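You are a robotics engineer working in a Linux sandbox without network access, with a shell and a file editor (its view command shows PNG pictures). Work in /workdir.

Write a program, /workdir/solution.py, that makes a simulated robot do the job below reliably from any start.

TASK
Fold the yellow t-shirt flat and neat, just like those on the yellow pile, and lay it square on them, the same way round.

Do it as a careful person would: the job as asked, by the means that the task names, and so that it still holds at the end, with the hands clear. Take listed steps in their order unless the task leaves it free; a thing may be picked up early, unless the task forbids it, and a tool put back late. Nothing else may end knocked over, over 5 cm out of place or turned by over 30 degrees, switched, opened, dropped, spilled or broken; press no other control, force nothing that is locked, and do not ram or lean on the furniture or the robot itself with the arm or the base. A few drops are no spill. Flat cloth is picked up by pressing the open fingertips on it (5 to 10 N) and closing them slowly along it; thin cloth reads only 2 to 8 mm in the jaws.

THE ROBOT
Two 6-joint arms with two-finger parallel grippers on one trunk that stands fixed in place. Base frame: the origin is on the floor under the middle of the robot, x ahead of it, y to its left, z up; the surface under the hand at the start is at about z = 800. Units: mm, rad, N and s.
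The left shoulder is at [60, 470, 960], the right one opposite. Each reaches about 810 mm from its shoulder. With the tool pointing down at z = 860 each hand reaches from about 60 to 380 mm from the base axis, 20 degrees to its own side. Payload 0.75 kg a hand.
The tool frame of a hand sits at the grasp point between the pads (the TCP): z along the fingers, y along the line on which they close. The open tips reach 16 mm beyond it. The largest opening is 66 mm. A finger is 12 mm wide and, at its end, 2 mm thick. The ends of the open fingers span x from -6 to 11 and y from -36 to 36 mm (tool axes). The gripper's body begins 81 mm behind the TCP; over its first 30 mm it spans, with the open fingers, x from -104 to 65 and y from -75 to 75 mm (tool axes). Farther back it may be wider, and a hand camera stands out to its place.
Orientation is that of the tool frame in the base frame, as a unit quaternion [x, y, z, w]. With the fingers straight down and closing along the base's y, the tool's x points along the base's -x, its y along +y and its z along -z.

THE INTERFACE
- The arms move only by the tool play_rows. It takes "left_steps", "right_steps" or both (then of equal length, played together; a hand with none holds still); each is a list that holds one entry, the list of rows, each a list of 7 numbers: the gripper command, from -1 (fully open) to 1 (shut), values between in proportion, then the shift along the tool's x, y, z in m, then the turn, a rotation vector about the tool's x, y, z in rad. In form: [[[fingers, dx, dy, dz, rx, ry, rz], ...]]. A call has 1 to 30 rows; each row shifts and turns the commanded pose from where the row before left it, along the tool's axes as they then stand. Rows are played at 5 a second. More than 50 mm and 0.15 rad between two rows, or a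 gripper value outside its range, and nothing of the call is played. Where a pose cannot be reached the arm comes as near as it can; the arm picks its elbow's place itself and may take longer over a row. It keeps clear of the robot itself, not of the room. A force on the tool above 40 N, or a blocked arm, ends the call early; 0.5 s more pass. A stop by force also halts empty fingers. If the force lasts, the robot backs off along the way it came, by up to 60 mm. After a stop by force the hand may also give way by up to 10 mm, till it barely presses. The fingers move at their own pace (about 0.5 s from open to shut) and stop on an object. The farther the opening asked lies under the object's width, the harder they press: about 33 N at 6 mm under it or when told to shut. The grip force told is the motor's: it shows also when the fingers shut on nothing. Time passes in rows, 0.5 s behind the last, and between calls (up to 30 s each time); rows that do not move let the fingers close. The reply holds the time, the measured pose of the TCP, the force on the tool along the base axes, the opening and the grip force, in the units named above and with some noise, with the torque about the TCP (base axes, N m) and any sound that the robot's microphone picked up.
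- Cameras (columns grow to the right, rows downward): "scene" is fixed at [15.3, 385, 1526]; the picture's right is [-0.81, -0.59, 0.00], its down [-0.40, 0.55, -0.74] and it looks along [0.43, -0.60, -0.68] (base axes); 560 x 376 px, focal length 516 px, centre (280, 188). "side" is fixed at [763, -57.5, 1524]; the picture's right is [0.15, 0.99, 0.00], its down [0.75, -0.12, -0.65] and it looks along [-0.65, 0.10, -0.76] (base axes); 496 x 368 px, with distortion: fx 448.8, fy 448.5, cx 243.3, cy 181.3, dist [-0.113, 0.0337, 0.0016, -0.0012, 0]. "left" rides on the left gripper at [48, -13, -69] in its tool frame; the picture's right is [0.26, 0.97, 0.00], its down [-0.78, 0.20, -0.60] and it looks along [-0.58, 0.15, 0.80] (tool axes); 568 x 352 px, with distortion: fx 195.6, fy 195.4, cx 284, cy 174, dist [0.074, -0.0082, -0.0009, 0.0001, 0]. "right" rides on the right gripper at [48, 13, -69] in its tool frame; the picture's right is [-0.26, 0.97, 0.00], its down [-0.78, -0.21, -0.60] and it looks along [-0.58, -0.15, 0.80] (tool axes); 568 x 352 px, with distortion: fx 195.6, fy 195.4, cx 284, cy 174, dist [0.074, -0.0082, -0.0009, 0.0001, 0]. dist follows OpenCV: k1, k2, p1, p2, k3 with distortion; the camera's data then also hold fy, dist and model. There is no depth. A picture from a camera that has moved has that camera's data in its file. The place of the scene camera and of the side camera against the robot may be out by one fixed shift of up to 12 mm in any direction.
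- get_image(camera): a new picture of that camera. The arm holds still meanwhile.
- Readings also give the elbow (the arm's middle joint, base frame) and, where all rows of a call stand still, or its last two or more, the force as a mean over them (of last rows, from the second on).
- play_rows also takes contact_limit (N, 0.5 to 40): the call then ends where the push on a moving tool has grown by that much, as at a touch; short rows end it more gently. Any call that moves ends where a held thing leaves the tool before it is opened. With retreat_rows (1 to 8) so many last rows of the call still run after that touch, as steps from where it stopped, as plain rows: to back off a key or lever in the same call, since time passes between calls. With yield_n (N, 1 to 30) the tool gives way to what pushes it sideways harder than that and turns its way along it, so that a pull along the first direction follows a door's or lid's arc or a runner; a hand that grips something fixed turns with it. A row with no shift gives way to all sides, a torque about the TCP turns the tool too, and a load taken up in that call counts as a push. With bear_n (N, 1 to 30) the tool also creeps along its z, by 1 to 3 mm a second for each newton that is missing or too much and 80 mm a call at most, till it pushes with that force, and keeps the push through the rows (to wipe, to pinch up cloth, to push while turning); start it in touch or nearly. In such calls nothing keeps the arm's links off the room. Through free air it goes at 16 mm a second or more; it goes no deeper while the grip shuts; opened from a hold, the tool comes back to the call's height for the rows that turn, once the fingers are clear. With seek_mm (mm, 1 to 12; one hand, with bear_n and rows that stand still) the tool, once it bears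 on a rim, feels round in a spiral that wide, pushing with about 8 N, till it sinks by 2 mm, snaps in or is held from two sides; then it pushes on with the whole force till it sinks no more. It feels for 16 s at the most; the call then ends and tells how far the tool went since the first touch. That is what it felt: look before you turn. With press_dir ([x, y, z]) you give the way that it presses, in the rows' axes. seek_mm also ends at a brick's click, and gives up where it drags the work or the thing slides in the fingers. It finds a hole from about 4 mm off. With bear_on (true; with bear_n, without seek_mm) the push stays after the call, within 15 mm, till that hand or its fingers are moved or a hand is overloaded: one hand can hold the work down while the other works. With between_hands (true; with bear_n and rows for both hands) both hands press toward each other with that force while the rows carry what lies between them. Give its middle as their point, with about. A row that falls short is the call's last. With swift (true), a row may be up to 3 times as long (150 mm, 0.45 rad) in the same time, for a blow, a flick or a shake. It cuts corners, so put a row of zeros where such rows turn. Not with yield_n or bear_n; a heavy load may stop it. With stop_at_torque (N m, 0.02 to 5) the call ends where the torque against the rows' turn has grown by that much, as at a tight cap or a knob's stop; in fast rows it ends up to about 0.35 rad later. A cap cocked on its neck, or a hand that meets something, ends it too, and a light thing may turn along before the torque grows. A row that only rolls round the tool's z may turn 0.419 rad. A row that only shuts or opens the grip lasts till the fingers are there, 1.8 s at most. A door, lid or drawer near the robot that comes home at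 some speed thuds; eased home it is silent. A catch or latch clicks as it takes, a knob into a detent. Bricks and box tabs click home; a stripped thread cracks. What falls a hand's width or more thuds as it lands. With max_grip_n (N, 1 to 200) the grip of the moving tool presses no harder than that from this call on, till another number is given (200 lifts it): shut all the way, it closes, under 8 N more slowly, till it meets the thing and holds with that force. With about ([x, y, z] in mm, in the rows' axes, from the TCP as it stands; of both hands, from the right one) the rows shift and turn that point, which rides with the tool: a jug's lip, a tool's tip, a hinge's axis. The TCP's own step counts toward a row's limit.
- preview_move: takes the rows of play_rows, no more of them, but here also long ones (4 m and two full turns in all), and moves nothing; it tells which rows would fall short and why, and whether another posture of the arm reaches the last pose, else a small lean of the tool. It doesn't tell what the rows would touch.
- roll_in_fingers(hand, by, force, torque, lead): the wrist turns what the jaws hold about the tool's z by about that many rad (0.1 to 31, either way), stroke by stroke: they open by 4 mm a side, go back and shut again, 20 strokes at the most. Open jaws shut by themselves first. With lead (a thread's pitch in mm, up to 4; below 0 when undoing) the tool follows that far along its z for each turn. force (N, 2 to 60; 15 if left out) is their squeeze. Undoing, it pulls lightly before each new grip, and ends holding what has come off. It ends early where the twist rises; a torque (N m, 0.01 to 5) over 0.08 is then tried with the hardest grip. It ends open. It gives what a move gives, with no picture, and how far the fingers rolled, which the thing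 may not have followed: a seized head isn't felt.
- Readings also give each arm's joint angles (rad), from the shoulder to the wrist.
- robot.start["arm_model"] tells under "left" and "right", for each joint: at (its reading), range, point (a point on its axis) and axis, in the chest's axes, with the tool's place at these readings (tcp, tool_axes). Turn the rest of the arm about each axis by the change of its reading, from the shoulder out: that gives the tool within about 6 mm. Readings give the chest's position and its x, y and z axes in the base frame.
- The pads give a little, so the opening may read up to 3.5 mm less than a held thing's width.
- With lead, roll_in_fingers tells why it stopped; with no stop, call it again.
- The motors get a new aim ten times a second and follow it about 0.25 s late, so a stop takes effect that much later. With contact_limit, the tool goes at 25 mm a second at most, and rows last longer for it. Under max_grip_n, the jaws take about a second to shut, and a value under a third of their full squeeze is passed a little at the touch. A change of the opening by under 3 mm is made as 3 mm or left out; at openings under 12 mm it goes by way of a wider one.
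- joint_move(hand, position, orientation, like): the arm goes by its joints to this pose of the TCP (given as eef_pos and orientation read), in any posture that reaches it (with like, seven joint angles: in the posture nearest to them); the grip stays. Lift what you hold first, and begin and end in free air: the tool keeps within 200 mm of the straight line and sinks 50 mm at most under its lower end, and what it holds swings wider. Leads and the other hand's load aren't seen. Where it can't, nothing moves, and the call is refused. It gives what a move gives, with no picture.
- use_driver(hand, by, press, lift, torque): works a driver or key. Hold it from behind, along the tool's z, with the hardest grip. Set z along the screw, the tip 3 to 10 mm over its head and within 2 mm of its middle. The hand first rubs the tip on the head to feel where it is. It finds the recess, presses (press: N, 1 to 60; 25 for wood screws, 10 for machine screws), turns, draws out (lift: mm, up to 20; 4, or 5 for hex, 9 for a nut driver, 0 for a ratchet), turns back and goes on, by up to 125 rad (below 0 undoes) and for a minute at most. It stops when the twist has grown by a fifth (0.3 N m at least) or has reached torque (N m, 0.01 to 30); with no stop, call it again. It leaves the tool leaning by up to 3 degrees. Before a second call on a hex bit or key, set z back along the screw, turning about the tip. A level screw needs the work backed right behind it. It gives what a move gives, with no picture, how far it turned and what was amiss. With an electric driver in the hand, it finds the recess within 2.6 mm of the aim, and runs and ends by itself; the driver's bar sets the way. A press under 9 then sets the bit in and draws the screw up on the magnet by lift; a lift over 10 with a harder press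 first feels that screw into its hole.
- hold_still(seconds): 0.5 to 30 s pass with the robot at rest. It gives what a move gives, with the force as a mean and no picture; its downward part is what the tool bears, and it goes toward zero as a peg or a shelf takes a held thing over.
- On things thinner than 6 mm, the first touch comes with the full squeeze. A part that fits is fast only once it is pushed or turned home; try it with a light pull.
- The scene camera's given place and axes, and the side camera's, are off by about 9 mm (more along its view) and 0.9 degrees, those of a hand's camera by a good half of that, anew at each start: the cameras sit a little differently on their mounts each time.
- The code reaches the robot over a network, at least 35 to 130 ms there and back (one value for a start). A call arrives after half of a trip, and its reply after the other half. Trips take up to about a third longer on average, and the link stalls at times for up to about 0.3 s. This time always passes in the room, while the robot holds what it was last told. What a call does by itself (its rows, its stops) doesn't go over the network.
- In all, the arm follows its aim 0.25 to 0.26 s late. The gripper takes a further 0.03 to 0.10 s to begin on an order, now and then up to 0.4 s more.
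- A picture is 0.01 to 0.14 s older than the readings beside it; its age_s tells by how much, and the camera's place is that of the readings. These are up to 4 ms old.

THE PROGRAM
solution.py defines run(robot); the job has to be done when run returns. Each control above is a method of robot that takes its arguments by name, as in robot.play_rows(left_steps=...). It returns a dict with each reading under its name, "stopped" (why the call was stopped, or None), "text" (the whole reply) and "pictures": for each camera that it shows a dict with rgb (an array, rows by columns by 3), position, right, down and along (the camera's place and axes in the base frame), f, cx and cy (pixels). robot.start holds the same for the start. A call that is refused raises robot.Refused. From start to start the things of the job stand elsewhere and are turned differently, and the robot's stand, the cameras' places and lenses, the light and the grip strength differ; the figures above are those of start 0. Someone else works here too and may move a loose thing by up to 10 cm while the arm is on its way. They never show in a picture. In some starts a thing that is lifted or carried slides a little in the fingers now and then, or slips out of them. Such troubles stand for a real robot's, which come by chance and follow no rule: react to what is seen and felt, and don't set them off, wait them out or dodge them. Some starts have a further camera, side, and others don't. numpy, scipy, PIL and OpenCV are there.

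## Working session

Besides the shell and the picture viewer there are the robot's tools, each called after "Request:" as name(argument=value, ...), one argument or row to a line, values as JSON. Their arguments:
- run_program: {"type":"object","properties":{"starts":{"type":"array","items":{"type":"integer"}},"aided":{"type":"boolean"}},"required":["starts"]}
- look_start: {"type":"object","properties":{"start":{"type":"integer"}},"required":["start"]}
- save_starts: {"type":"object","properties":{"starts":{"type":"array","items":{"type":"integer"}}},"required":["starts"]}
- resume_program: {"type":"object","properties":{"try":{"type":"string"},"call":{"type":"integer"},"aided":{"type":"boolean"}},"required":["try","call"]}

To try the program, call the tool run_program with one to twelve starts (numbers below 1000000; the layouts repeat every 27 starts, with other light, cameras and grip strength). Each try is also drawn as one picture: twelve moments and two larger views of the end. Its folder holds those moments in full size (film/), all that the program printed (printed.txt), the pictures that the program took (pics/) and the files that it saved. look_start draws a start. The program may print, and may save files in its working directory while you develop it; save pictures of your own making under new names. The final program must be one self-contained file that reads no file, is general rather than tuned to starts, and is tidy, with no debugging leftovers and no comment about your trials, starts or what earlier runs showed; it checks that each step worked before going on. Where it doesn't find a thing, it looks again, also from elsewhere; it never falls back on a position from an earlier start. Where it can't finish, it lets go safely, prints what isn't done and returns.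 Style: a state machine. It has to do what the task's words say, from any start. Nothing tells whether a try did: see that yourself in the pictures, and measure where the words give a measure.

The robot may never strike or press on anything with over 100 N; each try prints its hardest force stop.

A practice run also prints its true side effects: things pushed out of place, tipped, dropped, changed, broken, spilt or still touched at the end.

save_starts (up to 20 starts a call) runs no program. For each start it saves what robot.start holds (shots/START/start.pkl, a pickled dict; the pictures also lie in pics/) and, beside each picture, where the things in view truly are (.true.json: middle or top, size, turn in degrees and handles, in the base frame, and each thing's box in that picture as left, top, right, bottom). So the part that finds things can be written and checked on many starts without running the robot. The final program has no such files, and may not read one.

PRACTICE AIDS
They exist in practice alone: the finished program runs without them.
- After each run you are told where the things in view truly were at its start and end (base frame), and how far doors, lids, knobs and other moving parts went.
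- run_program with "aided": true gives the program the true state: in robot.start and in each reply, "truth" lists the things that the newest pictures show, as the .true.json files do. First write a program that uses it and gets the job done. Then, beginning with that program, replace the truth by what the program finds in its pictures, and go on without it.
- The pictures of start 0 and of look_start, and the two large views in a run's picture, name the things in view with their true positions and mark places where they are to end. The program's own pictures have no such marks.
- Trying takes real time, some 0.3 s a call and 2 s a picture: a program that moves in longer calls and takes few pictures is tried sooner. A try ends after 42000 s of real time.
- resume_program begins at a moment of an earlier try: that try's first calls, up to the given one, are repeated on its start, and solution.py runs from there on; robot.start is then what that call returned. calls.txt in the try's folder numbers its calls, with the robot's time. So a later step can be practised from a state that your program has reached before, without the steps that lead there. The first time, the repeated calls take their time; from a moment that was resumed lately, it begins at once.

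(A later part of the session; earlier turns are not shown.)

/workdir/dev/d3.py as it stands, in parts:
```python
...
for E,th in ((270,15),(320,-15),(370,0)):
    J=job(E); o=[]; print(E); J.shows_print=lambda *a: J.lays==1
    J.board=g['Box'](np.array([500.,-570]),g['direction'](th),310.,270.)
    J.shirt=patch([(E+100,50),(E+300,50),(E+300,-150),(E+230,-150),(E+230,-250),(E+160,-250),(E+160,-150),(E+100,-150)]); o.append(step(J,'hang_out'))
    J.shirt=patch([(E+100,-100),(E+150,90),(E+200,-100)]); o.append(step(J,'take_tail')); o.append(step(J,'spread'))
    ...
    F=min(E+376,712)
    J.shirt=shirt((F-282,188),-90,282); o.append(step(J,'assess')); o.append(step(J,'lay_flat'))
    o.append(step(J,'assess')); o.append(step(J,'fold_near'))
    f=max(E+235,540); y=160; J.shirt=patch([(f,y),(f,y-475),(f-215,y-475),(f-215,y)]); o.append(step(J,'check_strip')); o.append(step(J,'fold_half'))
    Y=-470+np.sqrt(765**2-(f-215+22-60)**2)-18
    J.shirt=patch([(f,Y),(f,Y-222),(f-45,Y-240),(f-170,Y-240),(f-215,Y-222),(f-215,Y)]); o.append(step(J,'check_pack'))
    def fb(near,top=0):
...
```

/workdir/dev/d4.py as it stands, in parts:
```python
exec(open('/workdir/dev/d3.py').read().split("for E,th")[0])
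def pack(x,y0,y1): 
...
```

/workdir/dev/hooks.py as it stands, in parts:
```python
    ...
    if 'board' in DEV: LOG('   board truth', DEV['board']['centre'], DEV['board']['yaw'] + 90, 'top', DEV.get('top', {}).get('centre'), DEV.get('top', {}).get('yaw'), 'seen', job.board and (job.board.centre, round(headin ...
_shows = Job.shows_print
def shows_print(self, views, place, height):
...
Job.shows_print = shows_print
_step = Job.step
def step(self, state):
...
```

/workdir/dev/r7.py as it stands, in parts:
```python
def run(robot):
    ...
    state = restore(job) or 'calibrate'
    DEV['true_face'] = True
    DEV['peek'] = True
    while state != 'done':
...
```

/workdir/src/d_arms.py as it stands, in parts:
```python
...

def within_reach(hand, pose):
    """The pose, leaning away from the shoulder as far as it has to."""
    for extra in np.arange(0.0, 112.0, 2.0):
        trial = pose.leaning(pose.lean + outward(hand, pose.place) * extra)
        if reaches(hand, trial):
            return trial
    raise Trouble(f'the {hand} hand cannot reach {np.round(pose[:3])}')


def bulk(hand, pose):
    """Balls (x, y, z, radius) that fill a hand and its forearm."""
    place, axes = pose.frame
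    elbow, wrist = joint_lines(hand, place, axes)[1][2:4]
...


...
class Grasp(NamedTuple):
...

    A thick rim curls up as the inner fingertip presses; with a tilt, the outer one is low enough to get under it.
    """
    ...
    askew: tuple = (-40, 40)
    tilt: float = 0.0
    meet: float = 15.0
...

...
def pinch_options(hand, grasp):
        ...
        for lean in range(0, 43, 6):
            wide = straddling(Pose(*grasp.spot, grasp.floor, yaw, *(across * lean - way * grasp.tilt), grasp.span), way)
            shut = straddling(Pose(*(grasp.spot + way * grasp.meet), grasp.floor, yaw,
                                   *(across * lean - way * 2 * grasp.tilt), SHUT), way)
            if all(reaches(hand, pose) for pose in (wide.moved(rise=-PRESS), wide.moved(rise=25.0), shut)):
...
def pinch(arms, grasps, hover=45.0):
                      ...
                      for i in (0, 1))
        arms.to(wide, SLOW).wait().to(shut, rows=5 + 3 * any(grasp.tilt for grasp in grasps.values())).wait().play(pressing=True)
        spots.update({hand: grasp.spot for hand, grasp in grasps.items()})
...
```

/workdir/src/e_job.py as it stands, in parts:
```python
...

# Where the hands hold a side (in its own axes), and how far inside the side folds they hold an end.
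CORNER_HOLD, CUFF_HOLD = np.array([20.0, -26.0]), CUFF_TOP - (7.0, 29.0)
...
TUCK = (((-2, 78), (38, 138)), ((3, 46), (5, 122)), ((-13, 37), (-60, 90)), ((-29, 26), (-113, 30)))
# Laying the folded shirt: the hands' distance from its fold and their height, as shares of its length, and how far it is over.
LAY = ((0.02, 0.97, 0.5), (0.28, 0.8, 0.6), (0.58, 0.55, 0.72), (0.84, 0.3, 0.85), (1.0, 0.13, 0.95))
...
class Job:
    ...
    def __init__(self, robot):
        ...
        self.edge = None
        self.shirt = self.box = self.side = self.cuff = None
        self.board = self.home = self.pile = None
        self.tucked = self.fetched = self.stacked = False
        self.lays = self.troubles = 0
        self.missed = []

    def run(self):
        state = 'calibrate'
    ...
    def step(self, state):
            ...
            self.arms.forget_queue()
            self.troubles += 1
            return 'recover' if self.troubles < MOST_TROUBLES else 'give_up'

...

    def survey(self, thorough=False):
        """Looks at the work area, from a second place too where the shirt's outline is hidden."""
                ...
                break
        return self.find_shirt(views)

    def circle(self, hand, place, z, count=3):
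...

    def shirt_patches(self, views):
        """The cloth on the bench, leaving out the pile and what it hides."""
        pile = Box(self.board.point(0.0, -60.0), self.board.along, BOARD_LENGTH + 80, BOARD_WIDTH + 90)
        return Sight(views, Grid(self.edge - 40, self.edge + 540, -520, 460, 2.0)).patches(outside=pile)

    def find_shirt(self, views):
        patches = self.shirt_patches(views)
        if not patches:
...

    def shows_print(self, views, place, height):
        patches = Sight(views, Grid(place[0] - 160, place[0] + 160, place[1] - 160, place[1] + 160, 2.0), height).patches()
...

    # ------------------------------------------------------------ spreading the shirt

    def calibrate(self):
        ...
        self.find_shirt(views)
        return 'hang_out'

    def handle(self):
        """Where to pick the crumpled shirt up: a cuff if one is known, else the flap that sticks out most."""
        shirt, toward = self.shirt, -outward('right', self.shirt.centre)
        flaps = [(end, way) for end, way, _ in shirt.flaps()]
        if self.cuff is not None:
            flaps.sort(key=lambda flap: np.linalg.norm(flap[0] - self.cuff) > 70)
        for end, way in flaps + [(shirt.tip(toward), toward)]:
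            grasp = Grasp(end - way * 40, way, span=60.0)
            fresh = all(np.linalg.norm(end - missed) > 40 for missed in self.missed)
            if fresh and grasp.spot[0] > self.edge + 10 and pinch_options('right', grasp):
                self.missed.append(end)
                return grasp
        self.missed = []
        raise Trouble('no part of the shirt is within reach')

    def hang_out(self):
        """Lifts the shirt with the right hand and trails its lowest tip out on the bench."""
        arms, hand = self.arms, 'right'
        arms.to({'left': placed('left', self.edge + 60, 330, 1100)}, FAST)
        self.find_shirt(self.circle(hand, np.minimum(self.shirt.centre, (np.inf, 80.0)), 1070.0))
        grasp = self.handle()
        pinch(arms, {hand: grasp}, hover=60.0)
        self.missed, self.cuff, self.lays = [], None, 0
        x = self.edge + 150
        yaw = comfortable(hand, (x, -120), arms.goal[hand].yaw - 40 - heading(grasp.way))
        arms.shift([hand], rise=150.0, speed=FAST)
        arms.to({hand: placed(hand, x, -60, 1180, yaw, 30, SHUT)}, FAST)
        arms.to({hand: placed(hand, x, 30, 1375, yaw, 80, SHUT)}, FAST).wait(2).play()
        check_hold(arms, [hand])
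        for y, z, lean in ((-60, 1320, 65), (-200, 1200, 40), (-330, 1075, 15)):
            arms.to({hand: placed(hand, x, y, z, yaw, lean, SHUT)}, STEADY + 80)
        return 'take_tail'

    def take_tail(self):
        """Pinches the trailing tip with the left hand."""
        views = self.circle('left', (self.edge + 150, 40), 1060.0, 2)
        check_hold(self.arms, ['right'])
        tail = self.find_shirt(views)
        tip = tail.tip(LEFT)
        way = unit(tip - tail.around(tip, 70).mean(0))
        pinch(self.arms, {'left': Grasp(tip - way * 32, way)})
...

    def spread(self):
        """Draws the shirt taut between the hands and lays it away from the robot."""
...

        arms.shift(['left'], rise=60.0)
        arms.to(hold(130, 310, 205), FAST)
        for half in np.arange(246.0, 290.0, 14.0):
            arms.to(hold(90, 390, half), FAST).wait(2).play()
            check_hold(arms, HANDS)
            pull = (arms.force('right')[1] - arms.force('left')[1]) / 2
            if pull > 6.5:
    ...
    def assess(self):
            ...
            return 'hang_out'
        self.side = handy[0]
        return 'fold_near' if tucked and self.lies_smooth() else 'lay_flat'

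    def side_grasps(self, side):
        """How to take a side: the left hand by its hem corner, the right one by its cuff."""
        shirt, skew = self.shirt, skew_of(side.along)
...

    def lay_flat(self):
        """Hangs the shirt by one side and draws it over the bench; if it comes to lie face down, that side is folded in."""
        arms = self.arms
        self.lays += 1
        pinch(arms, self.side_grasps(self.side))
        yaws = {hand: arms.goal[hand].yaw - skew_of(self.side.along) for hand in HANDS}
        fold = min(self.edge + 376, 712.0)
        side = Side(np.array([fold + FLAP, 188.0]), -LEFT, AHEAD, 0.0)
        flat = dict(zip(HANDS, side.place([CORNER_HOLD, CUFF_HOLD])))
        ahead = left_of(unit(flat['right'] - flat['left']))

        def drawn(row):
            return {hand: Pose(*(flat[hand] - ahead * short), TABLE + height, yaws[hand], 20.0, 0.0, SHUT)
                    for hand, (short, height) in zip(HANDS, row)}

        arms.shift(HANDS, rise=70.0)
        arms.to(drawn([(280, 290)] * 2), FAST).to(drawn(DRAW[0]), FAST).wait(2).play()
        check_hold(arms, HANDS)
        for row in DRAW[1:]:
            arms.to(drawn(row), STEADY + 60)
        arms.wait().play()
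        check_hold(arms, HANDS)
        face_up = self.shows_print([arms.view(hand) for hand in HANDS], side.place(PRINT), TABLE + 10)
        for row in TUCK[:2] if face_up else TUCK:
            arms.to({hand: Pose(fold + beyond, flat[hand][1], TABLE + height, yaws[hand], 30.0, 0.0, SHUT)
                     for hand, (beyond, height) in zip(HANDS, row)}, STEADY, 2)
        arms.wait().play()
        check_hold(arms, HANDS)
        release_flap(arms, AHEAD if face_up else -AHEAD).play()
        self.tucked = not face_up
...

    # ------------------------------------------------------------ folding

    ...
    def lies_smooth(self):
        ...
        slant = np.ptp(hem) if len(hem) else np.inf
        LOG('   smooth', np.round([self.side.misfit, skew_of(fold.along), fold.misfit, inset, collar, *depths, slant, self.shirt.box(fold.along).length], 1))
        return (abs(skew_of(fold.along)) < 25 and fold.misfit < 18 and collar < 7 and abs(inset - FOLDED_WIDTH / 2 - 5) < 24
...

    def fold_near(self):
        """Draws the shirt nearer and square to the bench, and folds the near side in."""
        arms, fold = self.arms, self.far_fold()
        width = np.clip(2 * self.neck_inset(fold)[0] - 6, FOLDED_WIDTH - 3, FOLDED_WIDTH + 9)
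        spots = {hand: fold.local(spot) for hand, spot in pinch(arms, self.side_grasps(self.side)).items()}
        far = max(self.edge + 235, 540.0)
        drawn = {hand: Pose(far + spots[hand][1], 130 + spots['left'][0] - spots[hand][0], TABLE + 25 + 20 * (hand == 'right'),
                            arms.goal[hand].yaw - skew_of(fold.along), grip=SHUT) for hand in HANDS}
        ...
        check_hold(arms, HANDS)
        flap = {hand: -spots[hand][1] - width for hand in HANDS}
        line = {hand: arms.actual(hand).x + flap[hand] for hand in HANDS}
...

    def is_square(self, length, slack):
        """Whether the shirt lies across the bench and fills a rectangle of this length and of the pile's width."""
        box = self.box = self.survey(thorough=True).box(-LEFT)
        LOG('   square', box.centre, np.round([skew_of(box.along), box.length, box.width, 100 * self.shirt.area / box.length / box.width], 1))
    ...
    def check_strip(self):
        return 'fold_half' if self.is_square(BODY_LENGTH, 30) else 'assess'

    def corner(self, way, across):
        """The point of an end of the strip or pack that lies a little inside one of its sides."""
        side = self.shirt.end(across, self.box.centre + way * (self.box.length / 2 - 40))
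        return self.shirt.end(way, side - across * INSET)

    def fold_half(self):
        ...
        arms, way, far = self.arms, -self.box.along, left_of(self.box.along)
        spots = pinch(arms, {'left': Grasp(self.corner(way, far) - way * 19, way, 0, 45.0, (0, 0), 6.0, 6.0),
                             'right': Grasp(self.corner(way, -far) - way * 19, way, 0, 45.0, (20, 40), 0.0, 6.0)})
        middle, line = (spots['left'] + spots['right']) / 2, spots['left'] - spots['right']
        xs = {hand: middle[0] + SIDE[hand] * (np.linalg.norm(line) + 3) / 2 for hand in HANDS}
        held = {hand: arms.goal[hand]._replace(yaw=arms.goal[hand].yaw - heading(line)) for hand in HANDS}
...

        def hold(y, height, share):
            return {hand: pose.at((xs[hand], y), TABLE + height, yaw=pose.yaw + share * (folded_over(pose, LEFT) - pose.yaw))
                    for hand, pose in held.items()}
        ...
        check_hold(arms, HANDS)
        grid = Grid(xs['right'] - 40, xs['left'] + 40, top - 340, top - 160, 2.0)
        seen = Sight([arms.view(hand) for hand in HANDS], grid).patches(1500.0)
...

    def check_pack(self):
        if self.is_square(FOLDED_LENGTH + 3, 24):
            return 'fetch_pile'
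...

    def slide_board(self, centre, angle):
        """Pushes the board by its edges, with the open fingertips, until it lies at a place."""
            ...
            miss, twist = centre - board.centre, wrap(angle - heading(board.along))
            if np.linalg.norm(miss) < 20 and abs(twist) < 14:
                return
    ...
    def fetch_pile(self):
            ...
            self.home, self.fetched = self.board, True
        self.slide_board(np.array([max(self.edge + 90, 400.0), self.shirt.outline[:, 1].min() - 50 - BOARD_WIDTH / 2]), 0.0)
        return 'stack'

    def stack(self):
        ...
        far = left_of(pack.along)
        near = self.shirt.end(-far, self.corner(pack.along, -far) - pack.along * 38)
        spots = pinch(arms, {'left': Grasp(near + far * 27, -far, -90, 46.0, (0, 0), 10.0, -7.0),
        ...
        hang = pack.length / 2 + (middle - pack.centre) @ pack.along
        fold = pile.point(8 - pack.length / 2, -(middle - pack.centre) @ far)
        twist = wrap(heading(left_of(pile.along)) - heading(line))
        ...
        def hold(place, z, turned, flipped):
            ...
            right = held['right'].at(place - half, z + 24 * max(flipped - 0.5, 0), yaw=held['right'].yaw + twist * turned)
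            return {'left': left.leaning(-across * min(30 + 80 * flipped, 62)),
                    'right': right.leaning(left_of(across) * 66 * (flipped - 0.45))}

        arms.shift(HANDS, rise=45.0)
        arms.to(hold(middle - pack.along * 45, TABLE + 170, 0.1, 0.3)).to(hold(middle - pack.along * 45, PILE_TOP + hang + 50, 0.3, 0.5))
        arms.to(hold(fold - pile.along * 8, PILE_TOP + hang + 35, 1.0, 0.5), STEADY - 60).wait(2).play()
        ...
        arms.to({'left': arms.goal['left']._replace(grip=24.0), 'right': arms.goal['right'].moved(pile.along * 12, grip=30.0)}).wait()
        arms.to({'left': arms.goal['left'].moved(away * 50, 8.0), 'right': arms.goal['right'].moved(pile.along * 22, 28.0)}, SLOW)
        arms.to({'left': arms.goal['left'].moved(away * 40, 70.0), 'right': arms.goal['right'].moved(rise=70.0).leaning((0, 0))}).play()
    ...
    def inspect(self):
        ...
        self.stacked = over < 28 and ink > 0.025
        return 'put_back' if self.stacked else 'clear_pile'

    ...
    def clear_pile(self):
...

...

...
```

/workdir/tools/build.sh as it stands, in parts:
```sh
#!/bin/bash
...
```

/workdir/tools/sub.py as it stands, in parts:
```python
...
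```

```bash
cd /workdir; export OMP_NUM_THREADS=1; cp src/e_job.py /tmp/e_job_021.py; cp src/d_arms.py /tmp/d_arms_021.py; cat > /tmp/ed.py <<'E'
exec(open('/workdir/tools/sub.py').read())
J='src/e_job.py'; A='src/d_arms.py'
cut(J,"# Where the hands hold a side","# Laying the folded shirt",'''# Where the hands hold a side, in its own axes.
CORNER_HOLD, CUFF_HOLD = np.array([20.0, -26.0]), CUFF_TOP - (7.0, 29.0)
# Trailing a shirt that hangs by one end: how far the hand is to its own side, how high, and how it leans.
TRAIL = ((0, 575, 80), (90, 520, 65), (230, 400, 40), (360, 275, 15))
# Laying a shirt that hangs by one side; first the hem's hand, then the cuff's.
# Lifting it and lowering it before the bench: how far the hands are beyond the bench's edge, and how high.
HOIST = (((130, 290), (150, 300)), ((40, 500), (40, 525)))
LOWER = (((-45, 480), (-45, 515)), ((-45, 150), (-45, 205)))
# Drawing it over the edge, then dropping that side or folding it in: how far the hands are beyond the fold, and how high.
DRAW = (((-280, 135), (-270, 200)), ((-30, 140), (10, 215)))
DROP = (((0, 75), (45, 140)), ((18, 32), (55, 90)))
TUCK = (((-2, 70), (38, 128)), ((3, 42), (5, 112)), ((-11, 35), (-55, 85)), ((-27, 26), (-108, 30)))
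''')
sub(J,'''        self.shirt = self.box = self.side = self.cuff = None
        self.board = self.home = self.pile = None
        self.tucked = self.fetched = self.stacked = False
        self.lays = self.troubles = 0
        self.missed = []
''','''        self.shirt = self.box = self.side = self.cuff = None
        self.board = self.home = self.pile = None
        self.holder, self.holds_end, self.hang = 'right', True, 1.0
        self.face_up = self.tucked = self.fetched = self.stacked = False
        self.lays = self.troubles = 0
        self.failed, self.missed = None, []
''')
sub(J,'''            self.troubles += 1
''','''            self.failed, self.troubles = state, self.troubles + 1
''')
sub(J,'def survey(self, thorough=False):','def survey(self, thorough=False, height=TABLE + 4):')
sub(J,'''                break
        return self.find_shirt(views)''','''                break
        return self.find_shirt(views, height)''')
sub(J,'def shirt_patches(self, views):','def shirt_patches(self, views, height=TABLE + 4):')
sub(J,"-520, 460, 2.0)).patches(outside=pile)","-520, 460, 2.0), height).patches(outside=pile)")
sub(J,'''    def find_shirt(self, views):
        patches = self.shirt_patches(views)''','''    def find_shirt(self, views, height=TABLE + 4):
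        patches = self.shirt_patches(views, height)''')
cut(J,"    def shows_print(","    # ------------------------------------------------------------ spreading")
cut(J,"    def handle(self):","    def spread(self):",'''    def handle(self):
        """Which hand picks the crumpled shirt up, and where: by a cuff if one is known, else by the flap that sticks out most."""
        shirt = self.shirt
        flaps = [(end, way) for end, way, _ in shirt.flaps()] + [(shirt.tip(way), way) for way in (-LEFT, -AHEAD, LEFT)]
        if self.cuff is not None:
            flaps.sort(key=lambda flap: np.linalg.norm(flap[0] - self.cuff) > 70)
        for end, way in flaps:
            grasp = Grasp(end - way * 40, way, span=60.0)
            fresh = all(np.linalg.norm(end - missed) > 40 for missed in self.missed)
            for hand in ('right', 'left'):
                if fresh and grasp.spot[0] > self.edge + 10 and pinch_options(hand, grasp):
                    self.missed.append(end)
                    self.holds_end |= self.cuff is not None and np.linalg.norm(end - self.cuff) <= 70
                    return hand, grasp
        self.missed = []
        raise Trouble('no part of the shirt is within reach')

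    def pick_up(self):
        """Looks at the shirt from near by and pinches it with one hand."""
        arms = self.arms
        looker = 'right' if self.shirt.centre[1] < 120 else 'left'
        arms.to(self.aside(OTHER[looker]), FAST)
        self.find_shirt(self.circle(looker, self.shirt.centre, 1070.0))
        self.holder, grasp = self.handle()
        if self.holder != looker:
            arms.to(self.aside(looker), FAST)
        pinch(arms, {self.holder: grasp}, hover=60.0)
        arms.shift([self.holder], rise=150.0, speed=FAST)
        self.turn_flap(grasp)
        self.missed, self.cuff, self.hang = [], None, 1.0
        return 'trail'

    def aside(self, hand):
        return {hand: placed(hand, self.edge + 60, SIDE[hand] * 330, 1100)}

    def turn_flap(self, grasp):
        """Raises the holding hand over the middle of the bench, turned so that the end it holds points ahead and outward."""
        hand, x = self.holder, self.edge + 150
        yaw = comfortable(hand, (x, SIDE[hand] * 120), self.arms.goal[hand].yaw + SIDE[hand] * 40 - heading(grasp.way))
        self.arms.to({hand: placed(hand, x, SIDE[hand] * 60, 1180, yaw, 30, SHUT)}, FAST)

    def trail(self):
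        """Lets the shirt hang from one hand and trails its lowest tip out on the bench."""
        arms, hand, x = self.arms, self.holder, self.edge + 150
        yaw = comfortable(hand, (x, SIDE[hand] * 120), arms.goal[hand].yaw)
        poses = [{hand: placed(hand, x, SIDE[hand] * (aside * self.hang - 30), TABLE + height * self.hang, yaw, lean * self.hang, SHUT)}
                 for aside, height, lean in TRAIL]
        arms.to(self.aside(OTHER[hand]), FAST).to(poses[0], FAST).wait(2).play()
        check_hold(arms, [hand])
        for pose in poses[1:]:
            arms.to(pose, STEADY + 80)
        self.lays = 0
        return 'take_tail'

    def take_tail(self):
        """Pinches the trailing tip, which is one of the shirt's ends, with the other hand."""
        arms, holder, hand = self.arms, self.holder, OTHER[self.holder]
        views = self.circle(hand, (self.edge + 150, SIDE[hand] * 40), 1060.0, 2)
        check_hold(arms, [holder])
        tail = self.find_shirt(views)
        tip = tail.tip(LEFT * SIDE[hand])
        way = unit(tip - tail.around(tip, 70).mean(0))
        grasp = Grasp(tip - way * 32, way)
        if self.hang > 0.6 and (SIDE[hand] * tip[1] < -130 or not pinch_options(hand, grasp)):
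            self.hang *= 0.72
            return 'trail'
        pinch(arms, {hand: grasp})
        check_hold(arms, HANDS)
        arms.shift([hand], rise=60.0)
        if self.holds_end:
            self.holds_end = False
            return 'spread'
        arms.to({holder: arms.goal[holder].at((self.edge + 150, SIDE[holder] * 240), 1060.0)}).wait()
        arms.shift([holder], grip=OPEN).wait(2).shift([holder], LEFT * SIDE[holder] * 80, 60.0)
        self.holder, self.holds_end, self.hang = hand, True, 1.0
        self.turn_flap(grasp)
        return 'trail'

''')
sub(J,'''        arms.shift(['left'], rise=60.0)
        arms.to(hold(130, 310, 205), FAST)
        for half in np.arange(246.0, 290.0, 14.0):''','''        arms.to(hold(130, 310, 205), FAST)
        for half in np.arange(232.0, 290.0, 14.0):''')
sub(J,"'hang_out'","'pick_up'",9)
sub(J,'''        self.side = handy[0]
        return 'fold_near' if tucked and self.lies_smooth() else 'lay_flat'
''','''        self.side = handy[0]
        self.face_up = self.shirt.print_near(self.side.place(PRINT), 55)[1] > 0.034
        LOG('   side', np.round([self.side.misfit, skew_of(self.side.along), 1000 * self.shirt.print_near(self.side.place(PRINT), 55)[1]], 1))
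        return 'fold_near' if tucked and not self.face_up and self.lies_smooth() else 'lay_flat'
''')
cut(J,"    def lay_flat(self):","    # ------------------------------------------------------------ folding",'''    def lay_flat(self):
        """Hangs the shirt by one side and draws it over the bench's edge, which turns it over and smooths it.

        If it comes to lie face down, that side is folded in.
        """
        arms = self.arms
        self.lays += 1
        pinch(arms, self.side_grasps(self.side))
        yaws = {hand: arms.goal[hand].yaw - skew_of(self.side.along) for hand in HANDS}
        fold = min(self.edge + 376, 712.0)

        def move(rows, start, speed, lean=20.0, middle=-5.0):
            for row in rows:
                half = np.sqrt(np.sum((CUFF_HOLD - CORNER_HOLD) ** 2) - np.sum(np.subtract(*row) ** 2)) / 2
                arms.to({hand: Pose(start + beyond, middle + SIDE[hand] * half, TABLE + height, yaws[hand], lean, 0.0, SHUT)
                         for hand, (beyond, height) in zip(HANDS, row)}, speed, 2)
            arms.wait().play()
            check_hold(arms, HANDS)

        arms.shift(HANDS, rise=70.0)
        move(HOIST, self.edge, FAST, middle=20.0)
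        move(LOWER, self.edge, STEADY + 60, middle=20.0)
        move(DRAW, fold, STEADY + 60)
        move(TUCK if self.face_up else DROP, fold, STEADY, 30.0)
        release_flap(arms, -AHEAD if self.face_up else AHEAD).play()
        self.tucked = self.face_up
        return 'assess'

''')
cut(J,"        LOG('   smooth'","    def fold_near(self):",'''        corner = np.linalg.norm(self.shirt.outline - self.side.origin, axis=1).min()
        LOG('   smooth', np.round([self.side.misfit, skew_of(fold.along), fold.misfit, inset, collar, *depths, slant, corner, self.shirt.box(fold.along).length], 1))
        return (abs(skew_of(fold.along)) < 25 and fold.misfit < 16 and collar < 5 and abs(inset - FOLDED_WIDTH / 2 - 3) < 22
                and np.abs(depths - BODY_WIDTH + FLAP).max() < 36 and slant < 22 and corner < 22)

''')
sub(J,'''        width = np.clip(2 * self.neck_inset(fold)[0] - 6, FOLDED_WIDTH - 3, FOLDED_WIDTH + 9)
''','''        widths = {'left': FOLDED_WIDTH - 9, 'right': np.clip(2 * self.neck_inset(fold)[0], FOLDED_WIDTH + 3, FOLDED_WIDTH + 11)}
''')
sub(J,"-spots[hand][1] - width for","-spots[hand][1] - widths[hand] for")
sub(J,'''and folds the near side in."""''','''and folds the near side in, a little farther at the hem."""''')
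sub(J,"def is_square(self, length, slack):","def is_square(self, length, slack, height):")
sub(J,"self.survey(thorough=True).box(-LEFT)","self.survey(True, height).box(-LEFT)")
sub(J,"self.is_square(BODY_LENGTH, 30)","self.is_square(BODY_LENGTH, 30, TABLE + 7)")
sub(J,"self.is_square(FOLDED_LENGTH + 3, 24)","self.is_square(FOLDED_LENGTH + 10, 24, TABLE + 13)")
sub(J,'''    def corner(self, way, across):
        """The point of an end of the strip or pack that lies a little inside one of its sides."""''','''    def corner(self, way, across, inset):
        """The point of an end of the strip or pack that lies so far inside one of its sides."""''')
sub(J,"across * INSET","across * inset")
sub(J,"self.corner(way, far) -","self.corner(way, far, 22.0) -")
sub(J,"self.corner(way, -far) -","self.corner(way, -far, 22.0) -")
sub(J,"(0, 0), 6.0, 6.0)","(0, 0), (6.0, 12.0), 6.0)")
sub(J,"(20, 40), 0.0, 6.0)","(20, 40), meet=6.0)")
sub(J,'''        def hold(y, height, share):
            return {hand: pose.at((xs[hand], y), TABLE''','''        def hold(y, height, share, ahead=0.0):
            return {hand: pose.at((xs[hand] + ahead, y), TABLE''')
cut(J,"        grid = Grid(xs['right'] - 40","        check_hold(arms, HANDS)\n        release_flap(arms, -LEFT)",'''        collar, side = self.shoulders(np.array([middle[0], top - 258]))
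        ahead = np.clip(side - 21 - xs['left'], -25, 25)
        LOG('   collar', collar, 'expected', top - 258, 'side', side, 'ahead', ahead)
        arms.to(hold(collar + 84, 85, 0.9, ahead), SLOW + 40).to(hold(collar + 47, 48, 1.0, ahead), SLOW).wait().play()
''')
sub(J,'''    def check_pack(self):''','''    def shoulders(self, near):
        """The y of the collar's tips and the x of the far side behind them, seen past the hem that the hands hold."""
        grid = Grid(near[0] - 160, near[0] + 160, near[1] - 80, near[1] + 100, 2.0)
        patches = Sight([self.arms.view(hand) for hand in HANDS], grid, TABLE + 7).patches(1500.0)
        if not patches:
            raise Trouble('the shoulders are not in view')
        collar = patches[0].outline[:, 1].min()
        return collar, near[0] + np.median(patches[0].profile(AHEAD, (near[0], collar), np.arange(32.0, 60.0, 4.0)))

    def check_pack(self):''')
cut(J,"        near = self.shirt.end(-far, self.corner(pack.along","        middle, line = (spots['left'] + spots['right']) / 2, spots['left'] - spots['right']\n        hang",'''        end = self.corner(pack.along, far, 27.0) - pack.along * 46
        near = self.shirt.end(-far, end - far * 100) + far * 40
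        spots = pinch(arms, {'left': Grasp(near, -far, -90, 60.0, (0, 0), (8.0, 21.0), -7.0)})
        arms.to({'left': arms.goal['left'].moved(rise=24.0).leaning(far * 46)})
        spots.update(pinch(arms, {'right': Grasp(end, pack.along, 0, 62.0, (0, 20), (8.0, 21.0), -7.0)}))
        spots = {'left': spots['left'] + far * 5, 'right': spots['right']}
''')
sub(J,"pile.point(8 - pack.length / 2","pile.point(3 - pack.length / 2")
sub(J,"-across * min(30 + 80 * flipped, 62)","-across * min(40 + 60 * flipped, 62)")
sub(J,'''        arms.shift(HANDS, rise=45.0)
        arms.to(hold(middle - pack.along * 45, TABLE + 170, 0.1, 0.3)).to(''','''        arms.to({hand: pose.at(pose.place, TABLE + 45) for hand, pose in held.items()})
        arms.to(hold(middle - pack.along * 45, TABLE + 150, 0.1, 0.3)).play()
        LOOK(arms)
        arms.to(''')
sub(J,"moved(away * 50, 8.0), 'right': arms.goal['right'].moved(pile.along * 22, 28.0)}","moved(away * 62, 8.0), 'right': arms.goal['right'].moved(pile.along * 44, 24.0)}")
cut(J,"    def set_down(self):","    def give_up(self):",'''    def free_hands(self):
        """Opens the hands and takes them aside, but for one that holds the shirt up; returns that one."""
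        arms = self.arms
        raised = [hand for hand in HANDS if arms.goal[hand].grip == SHUT and arms.opening(hand) >= HELD
                  and arms.actual(hand).z > TABLE + 70]
        carrier = raised[-1] if raised else None
        empty = [hand for hand in HANDS if hand != carrier]
        arms.to({hand: arms.goal[hand].moved(rise=6.0, grip=max(arms.goal[hand].grip, 45.0)) for hand in empty}).wait(2)
        arms.to({hand: arms.goal[hand].moved(rise=max(1010 - arms.goal[hand].z, 0.0)) for hand in empty})
        arms.to({hand: placed(hand, 330, SIDE[hand] * 420, 1130) for hand in empty}, FAST)
        if carrier:
            arms.to({carrier: arms.goal[carrier].moved(rise=max(1250 - arms.goal[carrier].z, 0.0))}, FAST)
        arms.play()
        return carrier

    def set_down(self, carrier):
        """Lays the shirt that a hand holds up in the work area and lets it go."""
        if carrier:
            x, y = 0.7 * self.edge + 245, 90.0 if self.fetched else 0.0
            yaw = comfortable(carrier, (x, y), self.arms.goal[carrier].yaw)
            self.arms.to({carrier: placed(carrier, x, y, 1320, yaw, 70, SHUT)}).wait(2)
            self.arms.to({carrier: placed(carrier, x, y - 20, TABLE + 110, yaw, 30, SHUT)})
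            let_go(self.arms, {carrier: -outward(carrier, (x, y))}).play()

    def recover(self):
        """Frees the hands and goes on from what is to be seen."""
        carrier = self.free_hands()
        self.tucked = False
        if carrier and not self.fetched and self.failed not in ('trail', 'take_tail'):
            self.holder, self.holds_end, self.hang = carrier, True, 1.0
            return 'trail'
        self.set_down(carrier)
        if self.shirt is None:
            return 'calibrate'
        if not self.fetched:
            return 'assess'
        self.find_pile(self.board.centre)
        if self.stacked:
            return 'put_back'
        return 'check_pack' if self.beside_pile() else 'clear_pile'

''')
sub(J,'''        self.set_down()
        return 'put_back\'''','''        self.set_down(self.free_hands())
        return 'put_back\'''')
sub(J,"            self.set_down()\n","            self.set_down(self.free_hands())\n")
sub(A,"tilt: float = 0.0","tilt: tuple = (0.0, 0.0)")
sub(A,"way * grasp.tilt), grasp.span)","way * grasp.tilt[0]), grasp.span)")
sub(A,"way * 2 * grasp.tilt), SHUT)","way * grasp.tilt[1]), SHUT)")
sub(A,"any(grasp.tilt for","any(grasp.tilt[1] for")
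sub(A,"with a tilt, the outer one is low enough to get under it.","with a tilt (open, shut), the outer one gets under it.")
cut('dev/hooks.py',"_shows = Job.shows_print","_step = Job.step","def LOOK(arms):\n    for h in HANDS: arms.view(h)\n")
sub('dev/d3.py',"'hang_out'))","'pick_up')); o.append(step(J,'trail'))")
sub('dev/d3.py',"; J.shows_print=lambda *a: J.lays==1","; J.shoulders=lambda near:(near[1],near[0]+100)")
sub('dev/d3.py',"o.append(step(J,'assess')); o.append(step(J,'lay_flat'))\n","o.append(step(J,'assess')); J.face_up=True; o.append(step(J,'lay_flat'))\n")
sub('dev/d3.py',"(f-215,y-475),(f-215,y)]","(f-222,y-475),(f-198,y)]")
sub('dev/d3.py',"(f,Y),(f,Y-222),(f-45,Y-240),(f-170,Y-240),(f-215,Y-222),(f-215,Y)","(f,Y),(f,Y-235),(f-50,Y-255),(f-170,Y-255),(f-222,Y-235),(f-212,Y)")
sub('tools/dry.py',"lambda thorough=False:","lambda thorough=False,height=0:")
sub('tools/dry.py',"J.shirt_patches=lambda v:","J.shirt_patches=lambda v,h=0:")
sub('dev/r7.py',"    DEV['true_face'] = True\n","")
sub('dev/r7.py',"'hang_out'","'pick_up'")
E
python3 /tmp/ed.py && tools/build.sh r7 && python3 tools/dry.py dev/d3.py
```

```text
built
270
   !! low body left [ 362. -142.  789.] 793 lay_flat
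   !! low body left [ 362. -142.  789.] 793 lay_flat
   !! low body left [ 363. -140.  789.] 793 lay_flat
   !! low body left [ 364. -138.  789.] 793 lay_flat
   !! low body left [ 365. -137.  789.] 793 lay_flat
   !! low body left [ 366. -135.  789.] 793 lay_flat
   !! low body left [ 367. -133.  789.] 793 lay_flat
   !! low body left [ 367. -133.  789.] 793 lay_flat
   board [ 500. -570.]
   board [ 400. -219.]
   board [ 400. -219.]
   board [ 400. -219.]
   board [ 500. -570.]
['pick_up 11 >trail', 'trail 3 >take_tail', 'take_tail 10 >spread', 'spread 7 >assess', 'assess 2 >lay_flat', 'assess 1 >lay_flat', 'lay_flat 16 >assess', 'assess 2 >lay_flat', 'lay_flat 16 >assess', 'assess 4 >fold_near', 'fold_near 10 >check_strip', 'check_strip 4 >fold_half', 'fold_half 14 >check_pack', 'check_pack 4 >fetch_pile', 'fetch_pile 23 >stack', 'stack 25 >inspect', 'inspect 8 >clear_pile', 'clear_pile 20 >put_back', 'put_back 15 >assess'] 194.2
320
   !! low body left [ 390. -137.  785.] 790 lay_flat
   !! low body left [ 390. -137.  785.] 790 lay_flat
   !! low body left [ 392. -136.  785.] 790 lay_flat
   !! low body left [ 393. -135.  785.] 790 lay_flat
   !! low body left [ 394. -133.  785.] 790 lay_flat
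   !! low body left [ 396. -132.  785.] 790 lay_flat
   !! low body left [ 397. -130.  785.] 789 lay_flat
   !! low body left [ 397. -130.  785.] 789 lay_flat
   board [ 500. -570.]
   board [ 423. -222.]
   TROUBLE stack the left hand cannot reach [ 498. -153.  876.]
   board [ 423. -222.]
   board [ 423. -222.]
   board [ 500. -570.]
['pick_up 11 >trail', 'trail 3 >take_tail', 'take_tail 10 >spread', 'spread 7 >assess', 'assess 2 >lay_flat', 'assess 1 >lay_flat', 'lay_flat 16 >assess', 'assess 3 >lay_flat', 'lay_flat 16 >assess', 'assess 4 >fold_near', 'fold_near 10 >check_strip', 'check_strip 4 >fold_half', 'fold_half 14 >check_pack', 'check_pack 4 >fetch_pile', 'fetch_pile 24 >stack', 'stack 18 >?', 'inspect 8 >clear_pile', 'clear_pile 20 >put_back', 'put_back 15 >assess'] 189.4
370
   !! low body left [ 422. -134.  784.] 788 lay_flat
   !! low body left [ 422. -134.  784.] 788 lay_flat
   !! low body left [ 423. -133.  784.] 788 lay_flat
   !! low body left [ 425. -132.  784.] 788 lay_flat
   !! low body left [ 427. -131.  784.] 788 lay_flat
   !! low body left [ 428. -129.  784.] 788 lay_flat
   !! low body left [ 430. -128.  784.] 788 lay_flat
   !! low body left [ 430. -128.  784.] 788 lay_flat
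   TROUBLE fold_half the cloth is out of reach
   board [ 500. -570.]
   board [ 460. -249.]
   TROUBLE stack the left hand cannot reach [ 505. -179.  911.]
   board [ 460. -249.]
   board [ 460. -249.]
   board [ 500. -570.]
['pick_up 11 >trail', 'trail 3 >take_tail', 'take_tail 10 >spread', 'spread 7 >assess', 'assess 2 >lay_flat', 'assess 1 >lay_flat', 'lay_flat 15 >assess', 'assess 3 >lay_flat', 'lay_flat 16 >assess', 'assess 4 >fold_near', 'fold_near 10 >check_strip', 'check_strip 4 >fold_half', 'fold_half 0 >?', 'check_pack 4 >fetch_pile', 'fetch_pile 22 >stack', 'stack 18 >?', 'inspect 8 >clear_pile', 'clear_pile 21 >put_back', 'put_back 14 >assess'] 173.2
```

```bash
cd /workdir; export OMP_NUM_THREADS=1; cat > /tmp/ed.py <<'E'
exec(open('/workdir/tools/sub.py').read())
J='src/e_job.py'
sub(J,'''        self.slide_board(np.array([max(self.edge + 90, 400.0), self.shirt.outline[:, 1].min() - 50 - BOARD_WIDTH / 2]), 0.0)
''','''        y = self.shirt.outline[:, 1].min() - 38 - BOARD_WIDTH / 2
        self.slide_board(np.array([np.clip(400 + 1.5 * (y + 205), self.edge + 50, max(self.edge + 50, 400)), y]), 0.0, 14.0)
''')
sub(J,"def slide_board(self, centre, angle):","def slide_board(self, centre, angle, slack=20.0):")
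sub(J,"if np.linalg.norm(miss) < 20 and","if np.linalg.norm(miss) < slack and")
sub(J,'''        drawn = {hand: Pose(far + spots[hand][1], 130 + spots''','''        hem = farthest_left(far - 186) - 106
        drawn = {hand: Pose(far + spots[hand][1], hem + spots''')
sub('dev/d3.py',"y=160;","y=g['farthest_left'](f-186)-76;")
sub('dev/d3.py',"(f-215+22-60)**2)-18","(f-198+22-60)**2)-3")
sub('tools/dry.py',"if low<804","if low<794")
E
python3 /tmp/ed.py && tools/build.sh r7 && python3 tools/dry.py dev/d3.py; python3 - <<'E'
import json,glob
for s in range(27):
    T={}
    for f in glob.glob(f'/workdir/shots/{s}/pics/*.true.json'):
        d=json.load(open(f)); d=d if isinstance(d,list) else d.get('things',d)
        for t in d:
            if 'board' in t['name'] and 'shirt' in t['name']: T['b']=(t['centre'][:2],t['yaw']+90)
            if t['name']=='yellow t-shirt': T['s']=t['centre'][:2]
    print(s,T,end=' | ')
E
```

```text
built
270
   !! low body left [ 362. -142.  789.] 793 lay_flat
   !! low body left [ 362. -142.  789.] 793 lay_flat
   !! low body left [ 363. -140.  789.] 793 lay_flat
   !! low body left [ 364. -138.  789.] 793 lay_flat
   !! low body left [ 365. -137.  789.] 793 lay_flat
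   !! low body left [ 366. -135.  789.] 793 lay_flat
   !! low body left [ 367. -133.  789.] 793 lay_flat
   !! low body left [ 367. -133.  789.] 793 lay_flat
   board [ 500. -570.]
   board [ 400. -199.]
   board [ 400. -199.]
   board [ 400. -199.]
   board [ 500. -570.]
['pick_up 11 >trail', 'trail 3 >take_tail', 'take_tail 10 >spread', 'spread 7 >assess', 'assess 2 >lay_flat', 'assess 1 >lay_flat', 'lay_flat 16 >assess', 'assess 2 >lay_flat', 'lay_flat 16 >assess', 'assess 4 >fold_near', 'fold_near 10 >check_strip', 'check_strip 4 >fold_half', 'fold_half 14 >check_pack', 'check_pack 4 >fetch_pile', 'fetch_pile 23 >stack', 'stack 25 >inspect', 'inspect 8 >clear_pile', 'clear_pile 20 >put_back', 'put_back 15 >assess'] 194.2
320
   !! low body left [ 390. -137.  785.] 790 lay_flat
   !! low body left [ 390. -137.  785.] 790 lay_flat
   !! low body left [ 392. -136.  785.] 790 lay_flat
   !! low body left [ 393. -135.  785.] 790 lay_flat
   !! low body left [ 394. -133.  785.] 790 lay_flat
   !! low body left [ 396. -132.  785.] 790 lay_flat
   !! low body left [ 397. -130.  785.] 789 lay_flat
   !! low body left [ 397. -130.  785.] 789 lay_flat
   board [ 500. -570.]
   board [ 418. -201.]
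   board [ 400. -205.]
   board [ 400. -205.]
   board [ 400. -205.]
   board [ 482. -574.]
['pick_up 11 >trail', 'trail 3 >take_tail', 'take_tail 10 >spread', 'spread 7 >assess', 'assess 2 >lay_flat', 'assess 1 >lay_flat', 'lay_flat 16 >assess', 'assess 3 >lay_flat', 'lay_flat 16 >assess', 'assess 4 >fold_near', 'fold_near 10 >check_strip', 'check_strip 4 >fold_half', 'fold_half 14 >check_pack', 'check_pack 4 >fetch_pile', 'fetch_pile 35 >stack', 'stack 25 >inspect', 'inspect 8 >clear_pile', 'clear_pile 20 >put_back', 'put_back 15 >assess'] 207.6
370
   !! low body left [ 422. -134.  784.] 788 lay_flat
   !! low body left [ 422. -134.  784.] 788 lay_flat
   !! low body left [ 423. -133.  784.] 788 lay_flat
   !! low body left [ 425. -132.  784.] 788 lay_flat
   !! low body left [ 427. -131.  784.] 788 lay_flat
   !! low body left [ 428. -129.  784.] 788 lay_flat
   !! low body left [ 430. -128.  784.] 788 lay_flat
   !! low body left [ 430. -128.  784.] 788 lay_flat
   !! low body right [402. 121. 783.] 788 fold_half
   !! low body right [402. 121. 783.] 788 fold_half
   !! low body right [403. 119. 783.] 788 fold_half
   !! low body right [404. 117. 783.] 788 fold_half
   !! low body right [405. 115. 783.] 788 fold_half
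   !! low body right [406. 114. 783.] 788 fold_half
   !! low body right [407. 112. 783.] 788 fold_half
   !! low body right [408. 110. 783.] 788 fold_half
   !! low body right [409. 108. 783.] 788 fold_half
   !! low body right [410. 106. 783.] 788 fold_half
   !! low body right [410. 106. 783.] 788 fold_half
   board [ 500. -570.]
   board [ 420. -231.]
   TROUBLE stack the left hand cannot reach [ 496. -161.  876.]
   board [ 420. -231.]
   board [ 420. -231.]
   board [ 500. -570.]
['pick_up 11 >trail', 'trail 3 >take_tail', 'take_tail 10 >spread', 'spread 7 >assess', 'assess 2 >lay_flat', 'assess 1 >lay_flat', 'lay_flat 15 >assess', 'assess 3 >lay_flat', 'lay_flat 16 >assess', 'assess 4 >fold_near', 'fold_near 10 >check_strip', 'check_strip 4 >fold_half', 'fold_half 14 >check_pack', 'check_pack 4 >fetch_pile', 'fetch_pile 22 >stack', 'stack 18 >?', 'inspect 8 >clear_pile', 'clear_pile 21 >put_back', 'put_back 15 >assess'] 187.8
0 {'s': [436.0, -144.0]} | 1 {'s': [471.0, 54.0]} | 2 {'s': [487.0, -161.0]} | 3 {'s': [624.0, -256.0]} | 4 {'s': [487.0, -83.0], 'b': ([491.0, -567.0], 15.0)} | 5 {'s': [454.0, -85.0]} | 6 {'s': [474.0, -53.0]} | 7 {'s': [483.0, -59.0]} | 8 {'s': [458.0, -162.0]} | 9 {'s': [521.0, -68.0]} | 10 {'s': [487.0, -157.0]} | 11 {'s': [498.0, -142.0], 'b': ([480.0, -619.0], -18.0)} | 12 {'s': [510.0, -56.0]} | 13 {'s': [481.0, -196.0]} | 14 {'s': [519.0, -148.0]} | 15 {'s': [493.0, -157.0]} | 16 {'s': [481.0, -172.0]} | 17 {'s': [467.0, -202.0]} | 18 {'s': [557.0, -201.0]} | 19 {'s': [493.0, -216.0]} | 20 {'s': [449.0, -95.0]} | 21 {'s': [437.0, -98.0]} | 22 {'s': [476.0, -219.0]} | 23 {'s': [458.0, -274.0]} | 24 {'s': [481.0, -132.0]} | 25 {'s': [472.0, -147.0]} | 26 {'s': [510.0, -24.0]} | 
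```

```bash
cd /workdir; export OMP_NUM_THREADS=1; cat > /tmp/ed.py <<'E'
exec(open('/workdir/tools/sub.py').read())
J='src/e_job.py'; A='src/d_arms.py'
sub(J,"self.shirt.centre[1] < 120","self.shirt.centre[1] < 60")
cut(A,"def within_reach(","def bulk(",'''def within_reach(hand, pose):
    """The pose, leaning away from the shoulder as far as it has to; at the arm's full length it may fall a little short."""
    way = outward(hand, pose.place)
    for short in np.arange(0.0, 25.0, 4.0):
        for extra in np.arange(0.0, 112.0, 2.0):
            trial = pose.moved(-way * short).leaning(pose.lean + way * extra)
            if reaches(hand, trial):
                return trial
    raise Trouble(f'the {hand} hand cannot reach {np.round(pose[:3])}')


''')
sub('dev/r7.py',"> 290","> 250")
sub('tools/dry.py',"if low<794","if low<787")
E
python3 /tmp/ed.py && tools/build.sh r7 && python3 tools/dry.py dev/d3.py; awk '/== stack/{f=1} /== inspect/{f=0} f' /tmp/dry/log.txt | grep -v "^  #" | cut -c1-60 | paste - - | head -40; awk '/== lay_flat/{n++} n==2' /tmp/dry/log.txt | grep -v "^  #" | cut -c1-50 | head -16
```

```text
built
270
   board [ 500. -570.]
   board [ 400. -199.]
   board [ 400. -199.]
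   board [ 400. -199.]
   board [ 500. -570.]
['pick_up 11 >trail', 'trail 3 >take_tail', 'take_tail 10 >spread', 'spread 7 >assess', 'assess 2 >lay_flat', 'assess 1 >lay_flat', 'lay_flat 16 >assess', 'assess 2 >lay_flat', 'lay_flat 16 >assess', 'assess 4 >fold_near', 'fold_near 10 >check_strip', 'check_strip 4 >fold_half', 'fold_half 14 >check_pack', 'check_pack 4 >fetch_pile', 'fetch_pile 23 >stack', 'stack 25 >inspect', 'inspect 8 >clear_pile', 'clear_pile 20 >put_back', 'put_back 15 >assess'] 194.2
320
   board [ 500. -570.]
   board [ 418. -201.]
   board [ 400. -205.]
   board [ 400. -205.]
   board [ 400. -205.]
   board [ 482. -574.]
['pick_up 11 >trail', 'trail 3 >take_tail', 'take_tail 10 >spread', 'spread 7 >assess', 'assess 2 >lay_flat', 'assess 1 >lay_flat', 'lay_flat 16 >assess', 'assess 3 >lay_flat', 'lay_flat 16 >assess', 'assess 4 >fold_near', 'fold_near 10 >check_strip', 'check_strip 4 >fold_half', 'fold_half 14 >check_pack', 'check_pack 4 >fetch_pile', 'fetch_pile 35 >stack', 'stack 25 >inspect', 'inspect 8 >clear_pile', 'clear_pile 20 >put_back', 'put_back 15 >assess'] 207.6
370
   board [ 500. -570.]
   board [ 420. -231.]
   board [ 420. -231.]
   board [ 420. -231.]
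   board [ 500. -570.]
['pick_up 11 >trail', 'trail 3 >take_tail', 'take_tail 10 >spread', 'spread 7 >assess', 'assess 2 >lay_flat', 'assess 1 >lay_flat', 'lay_flat 15 >assess', 'assess 3 >lay_flat', 'lay_flat 16 >assess', 'assess 4 >fold_near', 'fold_near 10 >check_strip', 'check_strip 4 >fold_half', 'fold_half 14 >check_pack', 'check_pack 4 >fetch_pile', 'fetch_pile 22 >stack', 'stack 25 >inspect', 'inspect 8 >clear_pile', 'clear_pile 21 >put_back', 'put_back 15 >assess'] 194.6
== stack	      l [330, 25, 849, -90, 8, 0] err=[-2.8  0.2  0.7] F=[ 0
      l [365, 28, 792, -90, 21, 0] err=[-3.3  0.2  0.7] F=[ 	      l [365, 28, 816, -90, 46, 0] err=[-2.6 -0.5  9.2] F=[ 
      r [524, -3, 853, 0, 18, 8] err=[ -2.7  -3.5 -22.1] F=[	      l [365, 28, 816, -90, 46, 0] err=[-3.4  1.8  0.3] F=[ 
      r [521, 32, 795, 0, 18, 21] err=[ -4.8  -7.3 -25.6] F=	      l [360, 86, 950, -45, 57, -9] err=[-3.6 -0.2 12.2] F=[
      r [518, 60, 950, -9, 20, 31] err=[-1.3  0.7  8.6] F=[0	      l [268, -129, 1085, -90, 0, -62] err=[-1.2 -0.3  4.7] 
      r [268, -289, 1085, -90, -3, 0] err=[-1.5  2.  -4.8] F	      l [476, -129, 876, -9, 0, -62] err=[0.  0.2 6. ] F=[ 0
      r [476, -289, 887, -90, -33, 0] err=[ -1.   -4.2 -10.1	      l [501, -30, 954, -9, 0, -62] err=[-1.9  1.8 27.5] F=[
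      r [532, -289, 981, -90, 0, 0] err=[-1.8  0.8  5.4] F=[	== stack
      l [344, 19, 849, -90, 8, 0] err=[ -4.2   3.8 -23.8] F=	      l [379, 22, 792, -90, 21, 0] err=[ -6.4   5.6 -24.7] F
      l [379, 22, 816, -90, 46, 0] err=[ -4.4   2.9 -12.1] F	      r [538, -9, 854, 0, 24, 8] err=[-1.9 -1.3 -3.1] F=[0. 
      l [379, 22, 816, -90, 46, 0] err=[ -5.9   6.5 -25.1] F	      r [535, 26, 796, 0, 24, 21] err=[-2.4 -1.9 -3.2] F=[0.
      l [374, 80, 950, -45, 57, -9] err=[ -1.5   0.7 -10.8] 	      r [532, 54, 950, -9, 20, 31] err=[ 1.  -2.3  1.1] F=[0
      l [268, -135, 1085, -90, 0, -62] err=[  3.6  -3.9 -22.	      r [268, -295, 1085, -90, -3, 0] err=[-2.7 -3.4  3.2] F
      l [476, -135, 876, -9, 0, -62] err=[1.9 2.4 0.6] F=[ 0	      r [476, -295, 887, -90, -33, 0] err=[ 0.3 -2.5  0.5] F
      l [501, -36, 954, -9, 0, -62] err=[ 0.2  3.5 22.8] F=[	      r [532, -295, 981, -90, 0, 0] err=[-1.9 -1.4 16.6] F=[
== stack	      l [394, -7, 849, -90, 8, 0] err=[ -5.4   5.2 -25.9] F=
      l [429, -4, 792, -90, 21, 0] err=[ -7.8   7.3 -27. ] F	      l [429, -4, 816, -90, 46, 0] err=[-4.7  1.  -4.4] F=[ 
      r [588, -35, 855, 0, 30, 8] err=[-1.9 -4.2 -4. ] F=[0.	      l [429, -4, 816, -90, 46, 0] err=[ -7.7   6.8 -27.8] F
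      r [584, 0, 797, 0, 30, 21] err=[-2.3 -5.1 -4.2] F=[0. 	      l [424, 54, 950, -45, 57, -9] err=[-1.3  2.4 -9.4] F=[
      r [582, 28, 950, -9, 26, 33] err=[ 1.5 -4.7 -0.1] F=[0	      l [288, -161, 1085, -90, 0, -62] err=[  3.3  -3.5 -23.
      r [288, -321, 1085, -90, -3, 0] err=[-4.2 -2.6  5. ] F	      l [487, -148, 876, -9, 7, -72] err=[ 2.1  4.1 -5.4] F=
      r [496, -321, 887, -90, -33, 0] err=[-1.5 -4.8  1.9] F	      l [512, -49, 954, -9, 7, -72] err=[ 0.4  3.5 22.6] F=[
      r [552, -321, 981, -90, 0, 0] err=[-3.3 -3.1 18.8] F=[	
== lay_flat
      l [368, 162, 845, -90, 0, 0] err=[ -8.6   5.
      r [287, -181, 845, 103, 0, 0] err=[ -7.4  -3
      l [375, 165, 792, -90, 0, 0] err=[-11.3   6.
      r [295, -182, 792, 103, 0, 0] err=[ -9.9  -5
      l [310, 198, 1300, -90, 28, -9] err=[ 13.1 -
      r [310, -158, 1325, 103, 35, 19] err=[ 12.9 
      l [225, 196, 950, -90, 20, 0] err=[-1.   2.7
      r [225, -156, 1005, 103, 20, 0] err=[-0.3 -2
      l [616, 168, 940, -90, 20, 0] err=[0.6 3.5 1
      r [656, -178, 1015, 103, 33, 6] err=[ 0.5 -3
      l [619, 169, 826, -90, 30, 0] err=[ 2.1 -0.8
      r [538, -179, 830, 103, 30, 0] err=[ 0.8  0.
      l [589, 169, 914, -90, 30, 0] err=[ 0.9  0.4
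      r [508, -179, 918, 103, 30, 0] err=[ 0.8 -0.
== assess
```

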